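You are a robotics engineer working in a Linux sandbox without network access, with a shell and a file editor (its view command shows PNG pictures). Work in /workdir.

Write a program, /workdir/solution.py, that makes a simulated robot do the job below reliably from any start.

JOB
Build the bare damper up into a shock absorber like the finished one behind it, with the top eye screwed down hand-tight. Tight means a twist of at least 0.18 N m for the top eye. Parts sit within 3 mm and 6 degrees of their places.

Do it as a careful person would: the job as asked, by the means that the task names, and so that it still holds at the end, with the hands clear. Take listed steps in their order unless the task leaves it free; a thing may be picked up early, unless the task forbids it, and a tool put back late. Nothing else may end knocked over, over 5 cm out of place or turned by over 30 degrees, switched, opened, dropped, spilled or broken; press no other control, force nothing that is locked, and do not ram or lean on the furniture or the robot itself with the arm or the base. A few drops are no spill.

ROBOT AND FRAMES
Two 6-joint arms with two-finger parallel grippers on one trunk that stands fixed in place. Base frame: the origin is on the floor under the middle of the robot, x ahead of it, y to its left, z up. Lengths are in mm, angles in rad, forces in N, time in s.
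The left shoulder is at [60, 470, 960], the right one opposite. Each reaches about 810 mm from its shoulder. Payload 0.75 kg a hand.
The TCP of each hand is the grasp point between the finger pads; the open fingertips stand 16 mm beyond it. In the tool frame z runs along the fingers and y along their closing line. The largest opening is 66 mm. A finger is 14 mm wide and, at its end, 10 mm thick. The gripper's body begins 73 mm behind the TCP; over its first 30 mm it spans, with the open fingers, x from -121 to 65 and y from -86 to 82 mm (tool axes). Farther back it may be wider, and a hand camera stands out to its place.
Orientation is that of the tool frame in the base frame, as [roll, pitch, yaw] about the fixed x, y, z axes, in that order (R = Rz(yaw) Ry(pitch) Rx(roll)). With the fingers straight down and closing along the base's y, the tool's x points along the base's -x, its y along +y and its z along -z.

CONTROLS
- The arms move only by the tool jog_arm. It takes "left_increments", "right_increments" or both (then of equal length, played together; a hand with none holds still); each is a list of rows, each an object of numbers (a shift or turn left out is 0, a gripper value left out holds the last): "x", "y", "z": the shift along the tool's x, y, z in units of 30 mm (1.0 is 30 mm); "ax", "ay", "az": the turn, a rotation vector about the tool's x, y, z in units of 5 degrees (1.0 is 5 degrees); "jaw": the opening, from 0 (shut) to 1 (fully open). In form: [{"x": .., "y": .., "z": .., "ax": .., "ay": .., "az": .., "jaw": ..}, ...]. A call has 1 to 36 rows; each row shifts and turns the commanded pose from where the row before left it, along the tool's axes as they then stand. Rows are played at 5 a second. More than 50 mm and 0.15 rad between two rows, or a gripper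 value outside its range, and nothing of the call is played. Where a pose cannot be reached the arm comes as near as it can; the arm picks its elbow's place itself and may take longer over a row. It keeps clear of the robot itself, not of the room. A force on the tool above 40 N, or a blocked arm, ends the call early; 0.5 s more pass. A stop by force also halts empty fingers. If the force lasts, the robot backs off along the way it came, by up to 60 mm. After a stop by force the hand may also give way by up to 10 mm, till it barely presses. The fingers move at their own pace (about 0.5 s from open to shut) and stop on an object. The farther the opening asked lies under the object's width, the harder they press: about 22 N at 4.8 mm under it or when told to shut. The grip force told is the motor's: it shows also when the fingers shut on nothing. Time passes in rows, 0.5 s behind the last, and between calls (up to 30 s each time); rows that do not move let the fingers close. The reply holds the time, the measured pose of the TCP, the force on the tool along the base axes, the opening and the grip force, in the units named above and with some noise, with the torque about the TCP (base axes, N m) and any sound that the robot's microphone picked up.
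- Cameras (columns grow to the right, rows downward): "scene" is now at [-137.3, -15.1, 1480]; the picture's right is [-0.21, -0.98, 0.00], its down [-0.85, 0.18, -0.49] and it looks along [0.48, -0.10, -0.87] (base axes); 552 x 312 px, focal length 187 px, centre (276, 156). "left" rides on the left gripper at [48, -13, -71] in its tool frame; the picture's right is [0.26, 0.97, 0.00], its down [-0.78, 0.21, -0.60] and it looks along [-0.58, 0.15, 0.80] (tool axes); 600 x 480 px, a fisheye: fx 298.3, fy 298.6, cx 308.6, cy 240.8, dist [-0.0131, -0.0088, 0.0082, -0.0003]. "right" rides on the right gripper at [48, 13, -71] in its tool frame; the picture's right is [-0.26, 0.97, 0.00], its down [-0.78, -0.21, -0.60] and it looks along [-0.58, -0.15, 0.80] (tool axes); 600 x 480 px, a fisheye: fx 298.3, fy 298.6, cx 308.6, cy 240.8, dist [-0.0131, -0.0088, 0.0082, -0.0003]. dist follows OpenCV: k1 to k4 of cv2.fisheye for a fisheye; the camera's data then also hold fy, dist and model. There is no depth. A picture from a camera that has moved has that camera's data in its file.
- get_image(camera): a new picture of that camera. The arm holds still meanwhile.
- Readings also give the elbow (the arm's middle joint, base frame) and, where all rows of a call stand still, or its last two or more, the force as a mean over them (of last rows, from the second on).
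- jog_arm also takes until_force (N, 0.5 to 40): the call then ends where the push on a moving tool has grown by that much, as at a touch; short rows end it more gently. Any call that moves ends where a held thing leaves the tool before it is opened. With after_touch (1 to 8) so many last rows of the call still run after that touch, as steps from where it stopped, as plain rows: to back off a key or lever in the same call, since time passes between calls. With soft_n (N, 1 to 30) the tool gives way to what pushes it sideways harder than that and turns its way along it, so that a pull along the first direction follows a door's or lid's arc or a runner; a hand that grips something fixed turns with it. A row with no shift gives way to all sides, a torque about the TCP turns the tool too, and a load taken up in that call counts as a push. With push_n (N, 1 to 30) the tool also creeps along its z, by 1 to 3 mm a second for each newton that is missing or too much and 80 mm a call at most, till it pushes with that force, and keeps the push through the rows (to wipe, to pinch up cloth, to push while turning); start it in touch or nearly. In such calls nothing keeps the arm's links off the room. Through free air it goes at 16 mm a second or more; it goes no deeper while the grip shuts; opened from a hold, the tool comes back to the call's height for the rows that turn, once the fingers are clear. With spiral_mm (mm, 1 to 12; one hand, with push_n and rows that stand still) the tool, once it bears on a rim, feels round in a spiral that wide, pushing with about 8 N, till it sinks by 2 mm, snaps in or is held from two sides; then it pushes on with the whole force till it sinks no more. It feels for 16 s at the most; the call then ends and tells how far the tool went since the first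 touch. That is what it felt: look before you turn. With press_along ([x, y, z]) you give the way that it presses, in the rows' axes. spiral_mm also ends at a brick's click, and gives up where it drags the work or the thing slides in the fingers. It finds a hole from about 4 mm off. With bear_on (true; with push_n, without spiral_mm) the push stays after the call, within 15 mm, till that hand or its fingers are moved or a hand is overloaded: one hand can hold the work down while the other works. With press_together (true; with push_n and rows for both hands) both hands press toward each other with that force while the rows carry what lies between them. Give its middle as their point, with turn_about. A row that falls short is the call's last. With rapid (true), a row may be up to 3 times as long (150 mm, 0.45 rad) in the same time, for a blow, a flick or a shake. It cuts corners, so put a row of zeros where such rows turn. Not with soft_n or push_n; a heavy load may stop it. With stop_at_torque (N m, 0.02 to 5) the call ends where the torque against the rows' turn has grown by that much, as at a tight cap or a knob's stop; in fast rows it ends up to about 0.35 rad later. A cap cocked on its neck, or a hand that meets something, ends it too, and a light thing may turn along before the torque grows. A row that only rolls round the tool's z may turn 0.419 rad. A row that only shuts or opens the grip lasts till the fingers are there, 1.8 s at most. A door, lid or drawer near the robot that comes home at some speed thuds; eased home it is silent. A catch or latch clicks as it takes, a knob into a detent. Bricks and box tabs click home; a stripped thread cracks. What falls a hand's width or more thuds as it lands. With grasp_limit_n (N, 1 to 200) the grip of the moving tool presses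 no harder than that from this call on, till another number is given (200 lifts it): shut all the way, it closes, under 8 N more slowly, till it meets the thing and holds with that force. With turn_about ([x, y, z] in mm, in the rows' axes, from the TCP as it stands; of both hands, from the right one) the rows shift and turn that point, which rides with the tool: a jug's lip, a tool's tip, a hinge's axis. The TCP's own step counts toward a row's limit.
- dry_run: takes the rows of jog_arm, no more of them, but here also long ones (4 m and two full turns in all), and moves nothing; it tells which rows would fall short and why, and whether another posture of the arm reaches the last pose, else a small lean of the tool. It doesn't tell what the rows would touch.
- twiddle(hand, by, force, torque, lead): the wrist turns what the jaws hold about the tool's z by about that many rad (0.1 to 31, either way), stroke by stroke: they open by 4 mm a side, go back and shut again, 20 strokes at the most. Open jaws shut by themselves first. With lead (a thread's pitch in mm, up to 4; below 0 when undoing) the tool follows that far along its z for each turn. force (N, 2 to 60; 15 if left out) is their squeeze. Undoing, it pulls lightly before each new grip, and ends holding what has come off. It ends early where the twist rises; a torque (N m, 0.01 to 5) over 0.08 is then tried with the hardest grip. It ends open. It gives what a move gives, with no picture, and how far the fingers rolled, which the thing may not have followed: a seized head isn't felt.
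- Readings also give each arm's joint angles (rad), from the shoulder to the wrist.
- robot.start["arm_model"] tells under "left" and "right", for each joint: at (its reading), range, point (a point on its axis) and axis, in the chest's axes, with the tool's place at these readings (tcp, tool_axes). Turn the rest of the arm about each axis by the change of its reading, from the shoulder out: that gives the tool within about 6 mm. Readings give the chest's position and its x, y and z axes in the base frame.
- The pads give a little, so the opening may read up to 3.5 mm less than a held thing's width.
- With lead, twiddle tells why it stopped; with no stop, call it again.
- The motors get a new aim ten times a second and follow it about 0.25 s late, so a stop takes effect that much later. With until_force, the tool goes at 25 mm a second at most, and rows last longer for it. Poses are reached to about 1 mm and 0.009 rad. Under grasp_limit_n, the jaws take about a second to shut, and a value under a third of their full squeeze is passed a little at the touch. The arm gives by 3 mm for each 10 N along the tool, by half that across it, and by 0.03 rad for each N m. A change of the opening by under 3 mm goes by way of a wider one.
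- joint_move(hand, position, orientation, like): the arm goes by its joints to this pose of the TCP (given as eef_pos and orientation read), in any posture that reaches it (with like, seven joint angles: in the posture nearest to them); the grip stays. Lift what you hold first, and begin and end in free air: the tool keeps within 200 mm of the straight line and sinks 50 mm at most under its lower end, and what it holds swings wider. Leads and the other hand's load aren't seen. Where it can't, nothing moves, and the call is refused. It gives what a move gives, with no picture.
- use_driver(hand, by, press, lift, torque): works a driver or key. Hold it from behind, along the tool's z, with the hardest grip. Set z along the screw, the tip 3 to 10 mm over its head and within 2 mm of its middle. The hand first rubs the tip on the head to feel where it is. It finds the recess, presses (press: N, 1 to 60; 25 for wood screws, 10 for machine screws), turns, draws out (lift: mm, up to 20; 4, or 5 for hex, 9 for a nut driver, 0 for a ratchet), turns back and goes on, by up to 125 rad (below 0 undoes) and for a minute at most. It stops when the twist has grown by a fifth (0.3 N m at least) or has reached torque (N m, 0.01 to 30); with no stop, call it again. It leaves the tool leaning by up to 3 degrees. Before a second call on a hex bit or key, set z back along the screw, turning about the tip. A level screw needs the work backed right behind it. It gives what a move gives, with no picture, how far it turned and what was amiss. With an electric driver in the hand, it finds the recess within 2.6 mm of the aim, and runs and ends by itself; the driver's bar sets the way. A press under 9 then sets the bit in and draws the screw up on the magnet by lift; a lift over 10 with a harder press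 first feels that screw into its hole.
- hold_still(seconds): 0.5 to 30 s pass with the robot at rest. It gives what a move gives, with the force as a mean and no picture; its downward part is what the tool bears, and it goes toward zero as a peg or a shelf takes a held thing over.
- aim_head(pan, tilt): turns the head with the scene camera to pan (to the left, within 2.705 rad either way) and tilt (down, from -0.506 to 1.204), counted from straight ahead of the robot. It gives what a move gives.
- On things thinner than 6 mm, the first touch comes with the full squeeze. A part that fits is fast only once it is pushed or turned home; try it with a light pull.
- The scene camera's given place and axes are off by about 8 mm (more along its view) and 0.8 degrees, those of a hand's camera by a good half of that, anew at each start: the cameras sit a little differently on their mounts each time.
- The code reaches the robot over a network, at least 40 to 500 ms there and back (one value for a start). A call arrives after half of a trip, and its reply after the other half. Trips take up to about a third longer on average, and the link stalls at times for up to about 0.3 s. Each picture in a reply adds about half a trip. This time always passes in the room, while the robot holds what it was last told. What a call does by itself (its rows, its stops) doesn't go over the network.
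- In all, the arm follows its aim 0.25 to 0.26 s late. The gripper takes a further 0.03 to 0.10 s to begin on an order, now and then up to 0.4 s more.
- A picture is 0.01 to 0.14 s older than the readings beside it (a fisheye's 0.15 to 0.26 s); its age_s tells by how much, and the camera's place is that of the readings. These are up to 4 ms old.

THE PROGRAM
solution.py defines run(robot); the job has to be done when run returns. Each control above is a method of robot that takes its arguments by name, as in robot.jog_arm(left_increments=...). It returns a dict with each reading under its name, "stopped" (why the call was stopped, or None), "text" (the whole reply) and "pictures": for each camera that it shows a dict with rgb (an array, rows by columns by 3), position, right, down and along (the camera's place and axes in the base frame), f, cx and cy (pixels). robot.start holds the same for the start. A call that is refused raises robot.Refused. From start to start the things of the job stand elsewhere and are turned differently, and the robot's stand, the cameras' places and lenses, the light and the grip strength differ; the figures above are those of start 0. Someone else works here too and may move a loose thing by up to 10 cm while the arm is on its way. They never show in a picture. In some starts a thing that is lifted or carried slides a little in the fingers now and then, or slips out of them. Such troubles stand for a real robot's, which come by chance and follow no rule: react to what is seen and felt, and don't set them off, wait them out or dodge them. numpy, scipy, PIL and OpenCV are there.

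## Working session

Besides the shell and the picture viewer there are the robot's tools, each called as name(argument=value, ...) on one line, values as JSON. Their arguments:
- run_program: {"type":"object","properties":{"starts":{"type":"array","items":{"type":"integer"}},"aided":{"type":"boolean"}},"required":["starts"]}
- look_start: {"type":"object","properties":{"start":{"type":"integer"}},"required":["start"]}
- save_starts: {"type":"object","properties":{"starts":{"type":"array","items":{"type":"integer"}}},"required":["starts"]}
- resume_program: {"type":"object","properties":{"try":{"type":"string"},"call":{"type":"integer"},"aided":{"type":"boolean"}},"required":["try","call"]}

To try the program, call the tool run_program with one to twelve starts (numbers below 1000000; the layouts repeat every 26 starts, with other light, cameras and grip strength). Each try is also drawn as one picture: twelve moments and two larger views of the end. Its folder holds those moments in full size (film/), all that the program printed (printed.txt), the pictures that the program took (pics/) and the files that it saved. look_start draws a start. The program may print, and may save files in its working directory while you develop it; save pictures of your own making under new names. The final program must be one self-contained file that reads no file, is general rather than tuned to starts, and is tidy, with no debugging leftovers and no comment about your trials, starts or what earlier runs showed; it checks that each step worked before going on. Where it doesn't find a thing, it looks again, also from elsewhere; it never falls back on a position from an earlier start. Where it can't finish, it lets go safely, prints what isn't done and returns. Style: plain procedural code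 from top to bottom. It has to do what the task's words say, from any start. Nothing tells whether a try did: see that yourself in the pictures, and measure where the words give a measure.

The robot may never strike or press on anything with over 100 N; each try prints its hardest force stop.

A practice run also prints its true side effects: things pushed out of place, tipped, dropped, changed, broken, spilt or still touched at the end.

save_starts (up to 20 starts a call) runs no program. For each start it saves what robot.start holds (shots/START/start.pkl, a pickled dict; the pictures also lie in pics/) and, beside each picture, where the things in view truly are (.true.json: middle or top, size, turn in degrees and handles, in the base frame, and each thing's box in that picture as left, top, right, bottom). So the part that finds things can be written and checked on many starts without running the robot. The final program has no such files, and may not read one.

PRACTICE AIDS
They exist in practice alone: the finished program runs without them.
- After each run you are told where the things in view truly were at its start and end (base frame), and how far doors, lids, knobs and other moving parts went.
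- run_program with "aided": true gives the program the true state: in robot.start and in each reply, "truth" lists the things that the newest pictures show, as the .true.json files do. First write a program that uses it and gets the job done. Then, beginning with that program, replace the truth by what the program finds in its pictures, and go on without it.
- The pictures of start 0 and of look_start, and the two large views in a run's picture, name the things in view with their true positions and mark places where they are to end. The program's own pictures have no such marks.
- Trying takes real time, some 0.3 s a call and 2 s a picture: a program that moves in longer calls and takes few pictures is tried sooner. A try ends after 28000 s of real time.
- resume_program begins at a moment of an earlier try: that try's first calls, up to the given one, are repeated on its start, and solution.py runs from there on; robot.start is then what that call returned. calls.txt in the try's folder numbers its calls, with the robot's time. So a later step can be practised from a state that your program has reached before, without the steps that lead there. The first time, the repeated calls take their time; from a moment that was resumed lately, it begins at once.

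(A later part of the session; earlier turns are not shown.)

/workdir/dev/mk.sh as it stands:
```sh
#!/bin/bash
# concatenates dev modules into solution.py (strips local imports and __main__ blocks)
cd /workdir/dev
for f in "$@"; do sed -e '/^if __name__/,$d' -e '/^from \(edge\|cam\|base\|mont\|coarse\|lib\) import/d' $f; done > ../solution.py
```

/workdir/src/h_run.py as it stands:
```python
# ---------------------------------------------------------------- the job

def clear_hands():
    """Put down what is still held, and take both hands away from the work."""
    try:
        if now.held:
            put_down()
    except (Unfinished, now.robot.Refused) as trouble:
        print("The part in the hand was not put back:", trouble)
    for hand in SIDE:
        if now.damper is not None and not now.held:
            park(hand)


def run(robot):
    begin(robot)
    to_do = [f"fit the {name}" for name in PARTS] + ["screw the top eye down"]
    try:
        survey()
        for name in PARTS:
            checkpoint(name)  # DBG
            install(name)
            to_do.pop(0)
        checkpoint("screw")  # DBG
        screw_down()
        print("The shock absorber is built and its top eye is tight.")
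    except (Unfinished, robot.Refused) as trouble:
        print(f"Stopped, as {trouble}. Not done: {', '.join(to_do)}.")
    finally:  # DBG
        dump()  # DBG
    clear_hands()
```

```bash
cd /workdir; ls; ls src dev; wc -l src/*.py solution.py; cat b.sh mk.sh src/b.sh src/mk.sh 2>/dev/null
```

```text
dev
pics
runs
shots
solution.py
src
start0
dev:
ba0.pkl
ba0.py
base.py
cal.pkl
cam.py
coarse.py
dims.py
edge.py
exp1.py
exp2.py
f_work_tiltslide.py
fing.py
fing2.py
hand.py
kin.py
kin2.py
kin3.py
kin4.py
lg.sh
load.py
mk.sh
mont.py
poses.pkl
t1.py
t10.py
t11.py
t12.py
t13.py
t14.py
t2.py
t3.py
t4.py
t5.py
t6.py
t7.py
t8.py
t9.py
vw.py
vz.py

src:
a_geom.py
b.sh
b_see.py
c_find.py
d_move.py
e_start.py
f_work.py
g_screw.py
h_run.py
mk.sh
p_eye.py
p_eye2.py
p_eye3.py
p_grip.py
p_ins.py
p_lib.py
p_mot.py
p_run.py
p_scr.py
z_dbg.py
   145 src/a_geom.py
   392 src/b_see.py
    82 src/c_find.py
   283 src/d_move.py
    73 src/e_start.py
   309 src/f_work.py
   115 src/g_screw.py
    31 src/h_run.py
    39 src/p_eye.py
    15 src/p_eye2.py
    66 src/p_eye3.py
    28 src/p_grip.py
    19 src/p_ins.py
     3 src/p_lib.py
    15 src/p_mot.py
    16 src/p_run.py
    25 src/p_scr.py
    35 src/z_dbg.py
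  1468 solution.py
  3159 total
#!/bin/bash
cd /workdir/src; ./mk.sh f_work.py g_screw.py p_lib.py h_run.py; python3 -c "import ast;ast.parse(open('/workdir/solution.py').read())"
#!/bin/bash
# mk.sh last.py : build the practice version of solution.py
cd /workdir/src; cat a_geom.py z_dbg.py b_see.py c_find.py d_move.py e_start.py "$@" > ../solution.py
```

```bash
cd /workdir/src; cat a_geom.py b_see.py
```

```text
"""Build the bare damper up into a shock absorber: collar, bump stop, spring, cap and top eye.

Lengths are in mm and angles in rad. Poses are 4 x 4 matrices. The damper is fixed to the table, so it
serves as the landmark against which the joint errors of both arms are measured from their pictures.
"""
from types import SimpleNamespace

import cv2
import numpy as np
from scipy.spatial.transform import Rotation

X, Y, Z = np.eye(3)
TABLE = 730.0
DECK_EDGE, DECK_TOP = 172, 834  # the robot's own deck
SIDE = {"right": 1, "left": -1}

now = SimpleNamespace()  # what the program knows at the moment; run() fills it


class Unfinished(Exception):
    """A step did not work; the text tells what is amiss."""


class Lost(Unfinished):
    """The held part is no longer between the fingers."""

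    def __init__(self, name, hand):
        super().__init__(f"the {name} has left the fingers")
        self.hand = hand


# ---------------------------------------------------------------- poses

def turn(vector):
    return cv2.Rodrigues(np.array(vector, float))[0]


def pose(place=(0, 0, 0), axes=np.eye(3)):
    result = np.eye(4)
    result[:3, :3], result[:3, 3] = axes, place
    return result


def inverse(frame):
    return pose(-frame[:3, :3].T @ frame[:3, 3], frame[:3, :3].T)


def carry(frame, points):
    return points @ frame[:3, :3].T + frame[:3, 3]


def nudge(twist):
    """The pose made of a shift and a rotation vector."""
    return pose(twist[:3], turn(twist[3:]))


def twist_of(frame):
    return np.r_[frame[:3, 3], Rotation.from_matrix(frame[:3, :3]).as_rotvec()]


def raised(frame, height):
    return pose(height * Z) @ frame


def leaning(tilt, heading):
    """Tool axes with the fingers down, their tips swung out by tilt toward heading."""
    return turn(heading * Z) @ turn((np.pi - tilt) * Y)


def bearing(vector):
    return np.arctan2(vector[1], vector[0])


def wrapped(angle):
    return (angle + np.pi) % (2 * np.pi) - np.pi


def unit(vectors):
    return vectors / np.maximum(np.linalg.norm(vectors, axis=-1, keepdims=True), 1e-9)


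# ---------------------------------------------------------------- the arms

UPPER_ARM, ELBOW_SET, FOREARM, WRIST_TO_TCP = 300.0, 60.0, 300.0, 200.0
LINKS = np.array([0 * Z, UPPER_ARM * Z + ELBOW_SET * X, FOREARM * Z, 0 * Z, 0 * Z, WRIST_TO_TCP * Z])
JOINT_AXES = (Z, Y, Y, Z, Y, Z)
JOINT_LOW = np.array([-2.9, -1.7, 0.3, -2.0, 0.25, -3.0])
JOINT_HIGH = np.array([2.9, 1.19, 2.9, 2.0, 2.15, 3.0])
# How far an arm may be off: six joint zeros, the shoulder's shift and lean, the tool's shift and lean.
ARM_DOUBT = np.array([0.05] * 6 + [30, 30, 6, 0.008, 0.008] + [1, 1, 1, 0.005, 0.005])


def shoulder(hand):
    return np.array([60.0, -470.0 * SIDE[hand], 960.0])


def read_joints(hand):
    side = SIDE[hand]
    return np.array(now.reading[hand + "_joint angles"])[[0, 1, 3, 4, 5, 6]] * [side, 1, 1, side, 1, side]


def chain(joints):
    """The poses of all links of a faultless arm, from its shoulder."""
    frames = [np.eye(4)]
    for angle, axis, link in zip(joints, JOINT_AXES, LINKS):
        axes = turn(angle * axis)
        frames.append(frames[-1] @ pose(axes @ link, axes))
    return frames


def arm_ends(hand, errors):
    return (pose(shoulder(hand) + errors[6:9], turn([*errors[9:11], 0])),
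            pose(errors[11:14], turn([*errors[14:16], 0])))


def tool_pose(hand, joints=None, errors=None):
    """Where the tool truly is at these joint readings (by default the present ones)."""
    joints = read_joints(hand) if joints is None else joints
    errors = now.errors[hand] if errors is None else errors
    foot, tip = arm_ends(hand, errors)
    return foot @ chain(joints + errors[:6])[-1] @ tip


def joints_for(hand, tool):
    """The joint readings that truly bring the tool to this pose, or as near as the stretched arm comes."""
    foot, tip = arm_ends(hand, now.errors[hand])
    flange = inverse(foot) @ tool @ inverse(tip)
    wrist = flange[:3, 3] - WRIST_TO_TCP * flange[:3, 2]
    upper, crook = np.hypot(UPPER_ARM, ELBOW_SET), np.arctan2(ELBOW_SET, UPPER_ARM)
    bend = np.arccos(np.clip((wrist @ wrist - upper ** 2 - FOREARM ** 2) / (2 * upper * FOREARM), -1, 1))
    slope = np.arctan2(np.hypot(*wrist[:2]), wrist[2])
    slope -= np.arctan2(FOREARM * np.sin(bend), upper + FOREARM * np.cos(bend))
    rest = (turn(bearing(wrist) * Z) @ turn((slope + bend) * Y)).T @ flange[:3, :3]
    joints = [bearing(wrist), slope - crook, bend + crook, bearing(rest[:, 2]),
              np.arccos(np.clip(rest[2, 2], -1, 1)), np.arctan2(rest[2, 1], -rest[2, 0])]
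    return wrapped(joints - now.errors[hand][:6])


def slack(hand, tool):
    """By how much (rad) the joint nearest to its limit stays inside it at this pose."""
    joints = joints_for(hand, tool)
    bend = joints[2] + now.errors[hand][2] - JOINT_LOW[2]
    return min(bend, (joints - JOINT_LOW).min(), (JOINT_HIGH - joints).min())


# ---------------------------------------------------------------- shapes
# A shape is a list of (kind, pose, data): solids that hide things, and edges that show in a picture.

def curve(points, kind="edge"):
    return [(kind, np.eye(4), (points, unit(np.gradient(points, axis=0))))]


def line(start, end):
    count = max(3, int(np.linalg.norm(np.subtract(end, start)) / 2.5))
    return curve(np.linspace(start, end, 2 * count + 1)[1::2])


def rim(radius, height):
    angles = np.linspace(0, 2 * np.pi, int(2.5 * radius) + 4, endpoint=False)
    return curve(np.column_stack([radius * np.cos(angles), radius * np.sin(angles), height + 0 * angles]))


def post(radius, bottom, top, kind="post"):
    return [(kind, pose((bottom + top) / 2 * Z), (radius, (top - bottom) / 2))]


def disc(radius, bottom, top):
    return post(radius, bottom, top) + rim(radius, bottom) + rim(radius, top)


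def block(half_x, half_y, bottom, top):
    return [("block", pose((bottom + top) / 2 * Z), np.array([half_x, half_y, (top - bottom) / 2]))]


def polygon(corners, height):
    return [edge for k in range(len(corners)) for edge in line([*corners[k - 1], height], [*corners[k], height])]


def placed(frame, shape):
    return [(kind, frame @ own, data) for kind, own, data in shape]


def coil():
    turns = np.linspace(0, COIL_TURNS[-1], 260)
    angles = 2 * np.pi * turns
    heights = np.interp(turns, COIL_TURNS, COIL_HEIGHTS)
    return curve(np.column_stack([COIL_RADIUS * np.cos(angles), COIL_RADIUS * np.sin(angles), heights]), "wire")


COIL_RADIUS, WIRE_RADIUS = 21.4, 2.8
COIL_TURNS, COIL_HEIGHTS = (0, 0.8, 6.7, 7.5), (3, 7.9, 108.3, 113.2)
ROD_TIP = 192.0
PLATE = [(-35, -42), (35, -42), (35, 42), (-35, 42)]
DAMPER = (block(35, 42, 0, 6.5) + polygon(PLATE, 0) + polygon(PLATE, 6.5) + block(16, 12, 7, 33)
          + [edge for x in (-23, 23) for y in (-30, 30) for edge in placed(pose((x, y, 0)), rim(7, 9))]
          + disc(22, 41, 44) + disc(15, 44, 113) + post(12, 113, 116, "core") + disc(5, 116, ROD_TIP))
EYE_RING = pose(32.5 * Z, turn(np.pi / 2 * X))
NUT = [(10.4 * np.cos(k * np.pi / 3), 10.4 * np.sin(k * np.pi / 3)) for k in range(6)]
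SHAPES = {
    "collar": disc(25.4, 0, 7.5) + disc(18.2, 7.5, 18) + rim(15.5, 18) + rim(15.5, 0),
    "bump stop": disc(13, 0, 21.3) + rim(5.1, 21.3),
    "spring": coil(),
    "cap": disc(25.5, 6.4, 18) + rim(5.3, 18),
    "top eye": (placed(EYE_RING, disc(15.2, -10, 10) + rim(11.6, -10.7) + rim(11.6, 10.7)) + post(9, 0, 16, "core")
                + polygon(NUT, 0) + [edge for corner in NUT for edge in line([*corner, 0], [*corner, 15.5])]),
}
# Colour probes: (cue, weight, radius, height) of rings about a thing's upright axis.
PROBES = {
    "damper": [("red", 1, 30, 8), ("red", -1, 66, 0), ("wood", 0.4, 66, 0), ("dark", 0.35, 8, 60),
               ("dark", 0.35, 8, 100), ("red", -0.5, 8, 100), ("red", -0.5, 18, 140)],
    "finished": [("red", 0.6, 36, 8), ("red", 0.5, 18, 80), ("red", 0.5, 18, 140), ("dark", 0.6, 14, 175),
                 ("red", -0.6, 66, 0), ("dark", -0.4, 40, 175)],
    "collar": [("grey", 0.5, 21, 8), ("wood", -0.5, 21, 8), ("wood", 0.7, 35, 8), ("dark", -0.5, 21, 8),
               ("grey", -0.3, 35, 8), ("red", -1, 21, 8)],
    "bump stop": [("yellow", 0.5, 9, 8), ("yellow", 0.5, 9, 18), ("yellow", -0.7, 24, 8)],
    "spring": [("red", 0.5, 18, 18), ("red", 0.5, 18, 60), ("red", 0.5, 18, 100), ("red", -0.5, 42, 60),
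               ("dark", -0.5, 8, 60)],
    "cap": [("grey", 0.5, 11, 18), ("grey", 0.5, 21, 18), ("dark", 0.2, 16, 18), ("grey", -0.5, 35, 18),
            ("wood", 0.3, 37, 18), ("red", -1, 35, 18)],
    "top eye": [("wood", -0.3, 5, 18), ("wood", -0.4, 8, 36), ("grey", 0.4, 8, 36), ("wood", 0.7, 27, 36),
                ("yellow", -1, 5, 18), ("red", -1, 5, 18)],
}


def hidden(shape, points, eye):
    """Which points lie behind one of the shape's solids, seen from eye."""
    result = np.zeros(len(points), bool)
    for kind, frame, data in shape:
        if kind in ("edge", "wire"):
            continue
        start = (points - frame[:3, 3]) @ frame[:3, :3]
        way = (eye - points) @ frame[:3, :3] + 1e-9
        half = (data if kind == "block" else np.array([1e6, 1e6, data[1]])) - 0.15
        low, high = (-half - start) / way, (half - start) / way
        enter, leave = np.minimum(low, high).max(1), np.maximum(low, high).min(1)
        if kind != "block":
            square = (way[:, :2] ** 2).sum(1)
            middle = -(start[:, :2] * way[:, :2]).sum(1) / square
            depth = middle ** 2 - ((start[:, :2] ** 2).sum(1) - (data[0] - 0.15) ** 2) / square
            chord = np.sqrt(np.maximum(depth, 0))
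            enter, leave = np.maximum(enter, middle - chord), np.minimum(leave, middle + chord)
        result |= np.maximum(enter, 0) < np.minimum(leave, 1)
    return result


def outline(shape, eye):
    """Points on the shape's edges and silhouettes seen from eye, their directions, and which are on red wire."""
    edges = []
    for kind, frame, data in shape:
        local = carry(inverse(frame), eye)
        if kind == "edge":
            edges.append((frame, *data, False))
        elif kind == "wire":
            for along in (data[1], -data[1]):
                across = WIRE_RADIUS * unit(np.cross(along, local - data[0]))
                cosines = unit(data[0] + 1.6 * across - local) @ unit(data[0] - local).T
                bare = ((1 - cosines ** 2) * ((data[0] - local) ** 2).sum(1)).min(1) > WIRE_RADIUS ** 2
                edges.append((frame, (data[0] + across)[bare], along[bare], True))
        elif kind == "post" and np.hypot(*local[:2]) > 1.05 * data[0]:
            for side in (-1, 1):
                foot = turn((bearing(local) + side * np.arccos(data[0] / np.hypot(*local[:2]))) * Z) @ X * data[0]
                edges.append((frame, *line(foot - data[1] * Z, foot + data[1] * Z)[0][2], False))
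    return (np.vstack([carry(frame, points) for frame, points, _, _ in edges]),
            np.vstack([along @ frame[:3, :3].T for frame, _, along, _ in edges]),
            np.concatenate([np.full(len(points), red) for _, points, _, red in edges]))


# ---------------------------------------------------------------- pictures

def project(view, points):
    """The pixels of points given in the camera's axes."""
    across = np.hypot(points[..., 0], points[..., 1]) + 1e-9
    if "dist" in view:
        angle = np.arctan2(across, points[..., 2])
        scale = angle * np.polyval([*view["dist"][::-1], 1], np.minimum(angle, 1.4) ** 2) / across
    else:
        scale = 1 / np.maximum(points[..., 2], 1e-3)
    focal = [view["f"], view.get("fy", view["f"])]
    return points[..., :2] * scale[..., None] * focal + [view["cx"], view["cy"]]


def sample(image, pixels):
    flat = np.clip(pixels, -9, 9999).astype(np.float32).reshape(len(pixels), -1, 2)
    values = cv2.remap(image, flat[..., 0], flat[..., 1], cv2.INTER_LINEAR)
    return values.reshape(pixels.shape[:-1] + image.shape[2:])


def ramp(values, low, high):
    return np.clip((values - low) / (high - low), 0, 1)


def cues(view):
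    """Maps of how red, yellow, dark, grey or wooden each pixel is, judged against the table around it."""
    if "cues" not in view:
        logs = np.log(cv2.GaussianBlur(view["rgb"].astype(np.float32), (0, 0), 0.6) + 10)
        tones = np.dstack([logs[..., 0] - logs[..., 1], logs[..., 1] - logs[..., 2], logs.mean(2)])
        warm, green, light = tones.transpose(2, 0, 1)
        table = (view["free"] > 0) & (warm + green > 0.3) & (np.abs(warm - green + 0.1) < 0.17) & (light > 4.2)
        tones -= np.median(tones[table if table.sum() > 500 else view["free"] > 0], axis=0)
        table = view["free"] * (np.abs(tones) < [0.1, 0.12, 0.7]).all(2)
        sums = cv2.GaussianBlur((np.dstack([tones, np.ones_like(table)]) * table[..., None])[::4, ::4], (0, 0), 6)
        sums = cv2.resize(sums, table.shape[::-1])
        warm, green, light = (tones - sums[..., :3] / (sums[..., 3:] + 0.02)).transpose(2, 0, 1)
        maps = {"red": ramp(warm - green, 0.15, 0.4) * ramp(warm, -0.02, 0.1),
                "yellow": ramp(green - warm, 0.2, 0.45) * ramp(light, -0.9, -0.6),
                "dark": ramp(-light, 0.35, 0.8) * ramp(warm, 0.35, 0.1),
                "grey": ramp(-warm - green, 0.12, 0.32),
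                "wood": ramp(np.hypot(warm, green), 0.2, 0.07) * ramp(np.abs(light), 0.5, 0.2)}
        view["cues"] = {name: (values * view["free"]).astype(np.float32) for name, values in maps.items()}
    return view["cues"]


def search(views, probes, centre, span, count):
    """The places on the table within span of centre where the probes fit best, as (pose, score)."""
    step, border = 3, 24
    ticks = step * np.arange(-span // step - border, span // step + border + 1)
    grid = np.stack(np.meshgrid(centre[0] + ticks, centre[1] + ticks, [TABLE], indexing="ij"), -1)[:, :, 0]
    pixels = {height: [project(view, carry(inverse(view["pose"]), grid + height * Z)) for view in views]
              for height in {probe[3] for probe in probes}}
    offsets = step * np.hypot(*np.mgrid[-border:border + 1, -border:border + 1])
    scores = 0
    for cue, weight, radius, height in probes:
        ring = ramp(np.abs(offsets - radius), step, 0)
        hits = sum(sample(cues(view)[cue], at) for view, at in zip(views, pixels[height]))
        seen = sum(sample(view["free"], at) for view, at in zip(views, pixels[height]))
        hits, seen = (cv2.filter2D(layer, -1, ring / ring.sum()) for layer in (hits, seen))
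        scores = scores + weight * hits / np.maximum(seen, 0.6)
    scores[(np.linalg.norm(grid[..., :2] - centre[:2], axis=2) > span) | (grid[..., 0] < DECK_EDGE + 15)] = -9
    found = []
    while len(found) < count and scores.max() > -9:
        best = grid[np.unravel_index(scores.argmax(), scores.shape)]
        found.append((pose(best), scores.max()))
        scores[np.linalg.norm(grid - best, axis=2) < 30] = -9
    return found


def edges_across(view, pixels, normals, red, reach):
    """Where along each normal the picture has edges, and how clear they are. On red wire only red ones count."""
    steps = np.arange(-reach - 1.5, reach + 1.51, 0.5)
    spots = pixels[:, None] + steps[:, None] * normals[:, None]
    along = (normals[:, ::-1] * [1, -1])[:, None]
    colours = sum(sample(view["soft"], spots + side * along) for side in (-1, 0, 1)) / 3
    changes = colours[:, 2:] - colours[:, :-2]
    slopes = np.where(red[:, None], np.maximum(changes @ [-0.7, 0.7, 0], 0), np.linalg.norm(changes, axis=2))
    before, here, after = slopes[:, :-2], slopes[:, 1:-1], slopes[:, 2:]
    peak = (here >= before) & (here > after)
    offsets = steps[2:-2] + 0.25 * (before - after) / np.minimum(before - 2 * here + after, -1e-6)
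    return np.where(peak, offsets, 0), np.where(peak, here ** 2 / (here ** 2 + 64), 0) ** 2


def edge_terms(view, shape, frame, spread, width):
    """For the visible edge points of a shape: their pixel shift per unknown, and the edges near them."""
    to_camera = inverse(view["pose"]) @ frame
    eye = inverse(to_camera)[:3, 3]
    points, along, red = outline(shape, eye)
    pixels = project(view, carry(to_camera, points))
    along = project(view, carry(to_camera, points + 0.1 * along)) - pixels
    length = np.linalg.norm(along, axis=1)
    keep = (length > 0.3 * np.median(length)) & (sample(view["free"], pixels) > 0.98)
    keep &= ~hidden(shape, points, eye) & ~hidden(view["screens"], carry(frame, points), view["pose"][:3, 3])
    if keep.sum() < 12:
        return None
    points, pixels, normals = points[keep], pixels[keep], unit(along[keep, ::-1] * [-1, 1])
    shifts = [((project(view, carry(to_camera @ nudge(1e-3 * twist), points)) - pixels) * normals).sum(1)
              for twist in spread.T]
    return (1e3 * np.array(shifts).T, *edges_across(view, pixels, normals, red[keep], np.ceil(2.5 * width)))


def fit(views, shape, frame, spread, widths=(6, 4, 2.5, 1.5, 1, 0.8)):
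    """Move a shape from frame till its edges lie on those in the views.

    The columns of spread are the twists by which it may be off. Gives its pose, the share of its edge
    points that found an edge, and the information that the edges hold on the columns.
    """
    unknowns = np.zeros(spread.shape[1])
    for width in widths:
        terms = [edge_terms(view, shape, frame @ nudge(spread @ unknowns), spread, width) for view in views]
        if not any(terms):
            return frame, 0.0, None
        shifts, offsets, clarity = (np.vstack(column) for column in zip(*filter(None, terms)))
        change = np.zeros_like(unknowns)
        for _ in range(6):
            pull = clarity * np.exp(-0.5 * ((offsets - (shifts @ change)[:, None]) / width) ** 2)
            matched = pull.sum(1) / (pull.sum(1) + 0.15)
            weighted = shifts.T * matched / max(width, 1.5) ** 2
            wanted = (pull * offsets).sum(1) / (pull.sum(1) + 1e-9)
            change = np.linalg.solve(weighted @ shifts + np.eye(len(change)), weighted @ wanted - unknowns)
        unknowns = unknowns + change
    return frame @ nudge(spread @ unknowns), matched.sum() / max(len(matched), 40), weighted @ shifts


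def best_fit(views, shape, frames, spread, widths=(6, 4, 2.5, 1.5, 1, 0.8)):
    """Fit from several first guesses and finish the most promising ones."""
    rough = sorted((fit(views, shape, frame, spread, widths[:-2]) for frame in frames), key=lambda found: -found[1])
    return max((fit(views, shape, found[0], spread, widths[-3:]) for found in rough[:3]), key=lambda found: found[1])


# ---------------------------------------------------------------- the hand cameras

# Corners of a finger in the tool frame, y counted outward from its inner face.
FINGER_CORNERS = np.array([[8.3, 0.39, 15.53], [-1.45, -0.03, 14.15], [-25.25, 6.64, -51.25], [17.9, 24.51, -35.48]])
FINGER_HULLS = (np.vstack([FINGER_CORNERS, [[-25, 24, -51], [21, 5, -40]]]),
                np.array([[22, 3, -38], [28, 3, -48], [28, 26, -48], [21, 26, -36], [-26, 5, -55], [-26, 26, -55],
                          [26, 3, -68], [26, 28, -68], [-23, 5, -74], [-23, 28, -74]]))


def drawn_mount(hand):
    """The camera's pose on the tool as the robot tells it."""
    along = unit(np.array([-0.5768, -0.1528 * SIDE[hand], 0.8025]))
    right = unit(np.cross(Z, along)) * -1
    return pose((48, 13 * SIDE[hand], -71), np.column_stack([right, np.cross(along, right), along]))


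def on_fingers(points, opening):
    return [(points + opening / 2 * Y) * [1, side, 1] for side in (-1, 1)]


def clear_of_fingers(view, mount, opening):
    """1 where the picture shows the room, 0 on the fingers and outside the lens."""
    free = np.zeros(view["rgb"].shape[:2], np.uint8)
    cv2.circle(free, (int(view["cx"]), int(view["cy"])), 305, 1, -1)
    for hull in FINGER_HULLS:
        for corners in on_fingers(hull, opening):
            points = np.linspace(corners[:, None], corners[None], 7).reshape(-1, 3)
            pixels = project(view, carry(inverse(mount), points))
            cv2.fillConvexPoly(free, cv2.convexHull(pixels.astype(np.int32)), 0)
    return cv2.erode(free, np.ones((7, 7)), borderValue=0).astype(np.float32)


def take_picture(camera):
    view = dict(now.robot.get_image(camera=camera)["pictures"][camera], screens=[])
    view["soft"] = cv2.GaussianBlur(16 * np.sqrt(view["rgb"].astype(np.float32) + 8), (0, 0), 0.6)
    view["free"] = np.ones(view["rgb"].shape[:2], np.float32)
    view["pose"] = pose(view["position"], np.column_stack([view["right"], view["down"], view["along"]]))
    return view


def measure_mount(hand, view):
    """Find from the edges of the open fingers how the camera sits on the tool."""
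    edges = []
    for tip, heel, back, knuckle in on_fingers(FINGER_CORNERS, 66):
        for start, end, first, last in ((tip, heel, .15, .85), (heel, back, .03, .9), (tip, knuckle, .05, .75)):
            edges += line(start + first * (end - start), start + last * (end - start))
    view = dict(view, pose=drawn_mount(hand))
    guesses = [pose(shift) for shift in ((0, 0, 0), (4, 0, -4), (-4, 0, 4), (0, 5, 0), (0, -5, 0), (4, 0, 4), (-4, 0, -4))]
    about_camera = pose(view["pose"][:3, 3])
    found, score, _ = best_fit([view], placed(inverse(about_camera), edges), [about_camera @ g for g in guesses],
                               np.diag([4, 4, 4, 0.004, 0.004, 0.004]), (10, 6, 4, 2.5, 1.5, 1, 0.8))
    note("mount", hand, score, (about_camera @ inverse(found) @ view["pose"])[:3, 3])  # DBG
    if score > now.mount_score[hand]:
        now.mount[hand], now.mount_score[hand] = about_camera @ inverse(found) @ view["pose"], score


def look(hand):
    """A picture from the hand's camera, with the camera's true pose as far as it is known."""
    view = take_picture(hand)
    if now.mount_score[hand] < 0.8 and opening(hand) > 64:
        measure_mount(hand, view)
    view.update(hand=hand, joints=read_joints(hand), free=clear_of_fingers(view, now.mount[hand], opening(hand)))
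    view["pose"] = tool_pose(hand) @ now.mount[hand]
    keep_view(view)  # DBG
    return view


# ---------------------------------------------------------------- measuring the arms against the damper

def misfit(hand, sighting, errors):
    """The twist between the damper and where a sighting puts it, if the arm has these errors."""
    seen = tool_pose(hand, sighting["joints"], errors) @ sighting["damper"]
    return twist_of(inverse(now.damper) @ seen)


def misfit_slopes(hand, sighting):
    errors = now.errors[hand]
    here = misfit(hand, sighting, errors)
    return np.array([misfit(hand, sighting, errors + 1e-4 * step) - here for step in np.diag(ARM_DOUBT)]).T / 1e-4


def play_in(slopes):
    """The covariance that play and reading steps of the joints add to a single sighting."""
    joints = slopes[:, :6] * 0.0012 / ARM_DOUBT[:6]
    return joints @ joints.T + np.diag([0.3, 0.3, 0.3, 0.0015, 0.0015, 0.0015]) ** 2


def calibrate(hand):
    """Solve for the arm's errors from all its sightings; the newest counts most."""
    for _ in range(3):
        information, pull = np.eye(len(ARM_DOUBT)), -now.errors[hand] / ARM_DOUBT
        for sighting in now.sightings[hand]:
            slopes = misfit_slopes(hand, sighting)
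            age = 1 if sighting is now.sightings[hand][-1] else 3
            weighted = slopes.T @ np.linalg.inv(sighting["doubt"] + age * play_in(slopes))
            information += weighted @ slopes
            pull -= weighted @ misfit(hand, sighting, now.errors[hand])
        now.errors[hand] = now.errors[hand] + ARM_DOUBT * np.linalg.solve(information, pull)
    now.doubt[hand] = np.linalg.inv(information)


def first_guesses(view, headings):
    """Poses of the damper to start from while the arm may be degrees off."""
    eye = view["pose"][:3, 3]
    spot = search([view], PROBES["damper"], now.damper[:3, 3], 120, 1)[0][0][:3, 3]
    swing = turn(np.cross(unit(now.damper[:3, 3] - eye), unit(spot - eye)))
    middle = pose(eye + unit(spot - eye) * np.linalg.norm(now.damper[:3, 3] - eye), swing @ now.damper[:3, :3])
    return [middle @ pose(axes=turn(heading * Z)) for heading in headings]


def sight_damper(view):
    """Fit the damper in a hand's picture and let that improve the arm's calibration. True if it was seen."""
    hand = view["hand"]
    sighting = {"joints": view["joints"], "damper": inverse(tool_pose(hand, view["joints"])) @ now.damper}
    slopes = misfit_slopes(hand, sighting)
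    spread = np.linalg.cholesky(slopes @ now.doubt[hand] @ slopes.T + 9 * play_in(slopes))
    shape = DAMPER + [piece for name, frame in now.fitted.items() for piece in placed(frame, SHAPES[name])]
    first_of_all = not any(now.sightings.values())
    if now.sightings[hand]:
        guesses = [now.damper]
    else:
        guesses = first_guesses(view, np.arange(-1.4, 1.6, 0.26) if first_of_all else (-0.12, 0, 0.12))
    if len(now.sightings[hand]) < 3:
        found, score, information = best_fit([view], shape, guesses, spread, (10, 8, 6, 4, 3, 2, 1.5, 1, 0.8))
    else:
        found, score, information = fit([view], shape, now.damper, spread, (4, 2.5, 1.5, 1, 0.8))
    note("damper", hand, score, twist_of(inverse(now.damper) @ found) * DEG)  # DBG
    overlay(view, shape, found)  # DBG
    if score < (0.55 if len(now.sightings[hand]) < 3 else 0.4):
        return False
    if first_of_all:
        now.damper = pose(now.damper[:3, 3], turn(bearing(found[:, 0]) * Z))
    sighting["damper"] = now.mount[hand] @ inverse(view["pose"]) @ found
    sighting["doubt"] = spread @ np.linalg.inv(information + 0.05 * np.eye(6)) @ spread.T
    now.sightings[hand].append(sighting)
    calibrate(hand)
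    view["pose"] = now.damper @ inverse(found) @ view["pose"]
    return True
```

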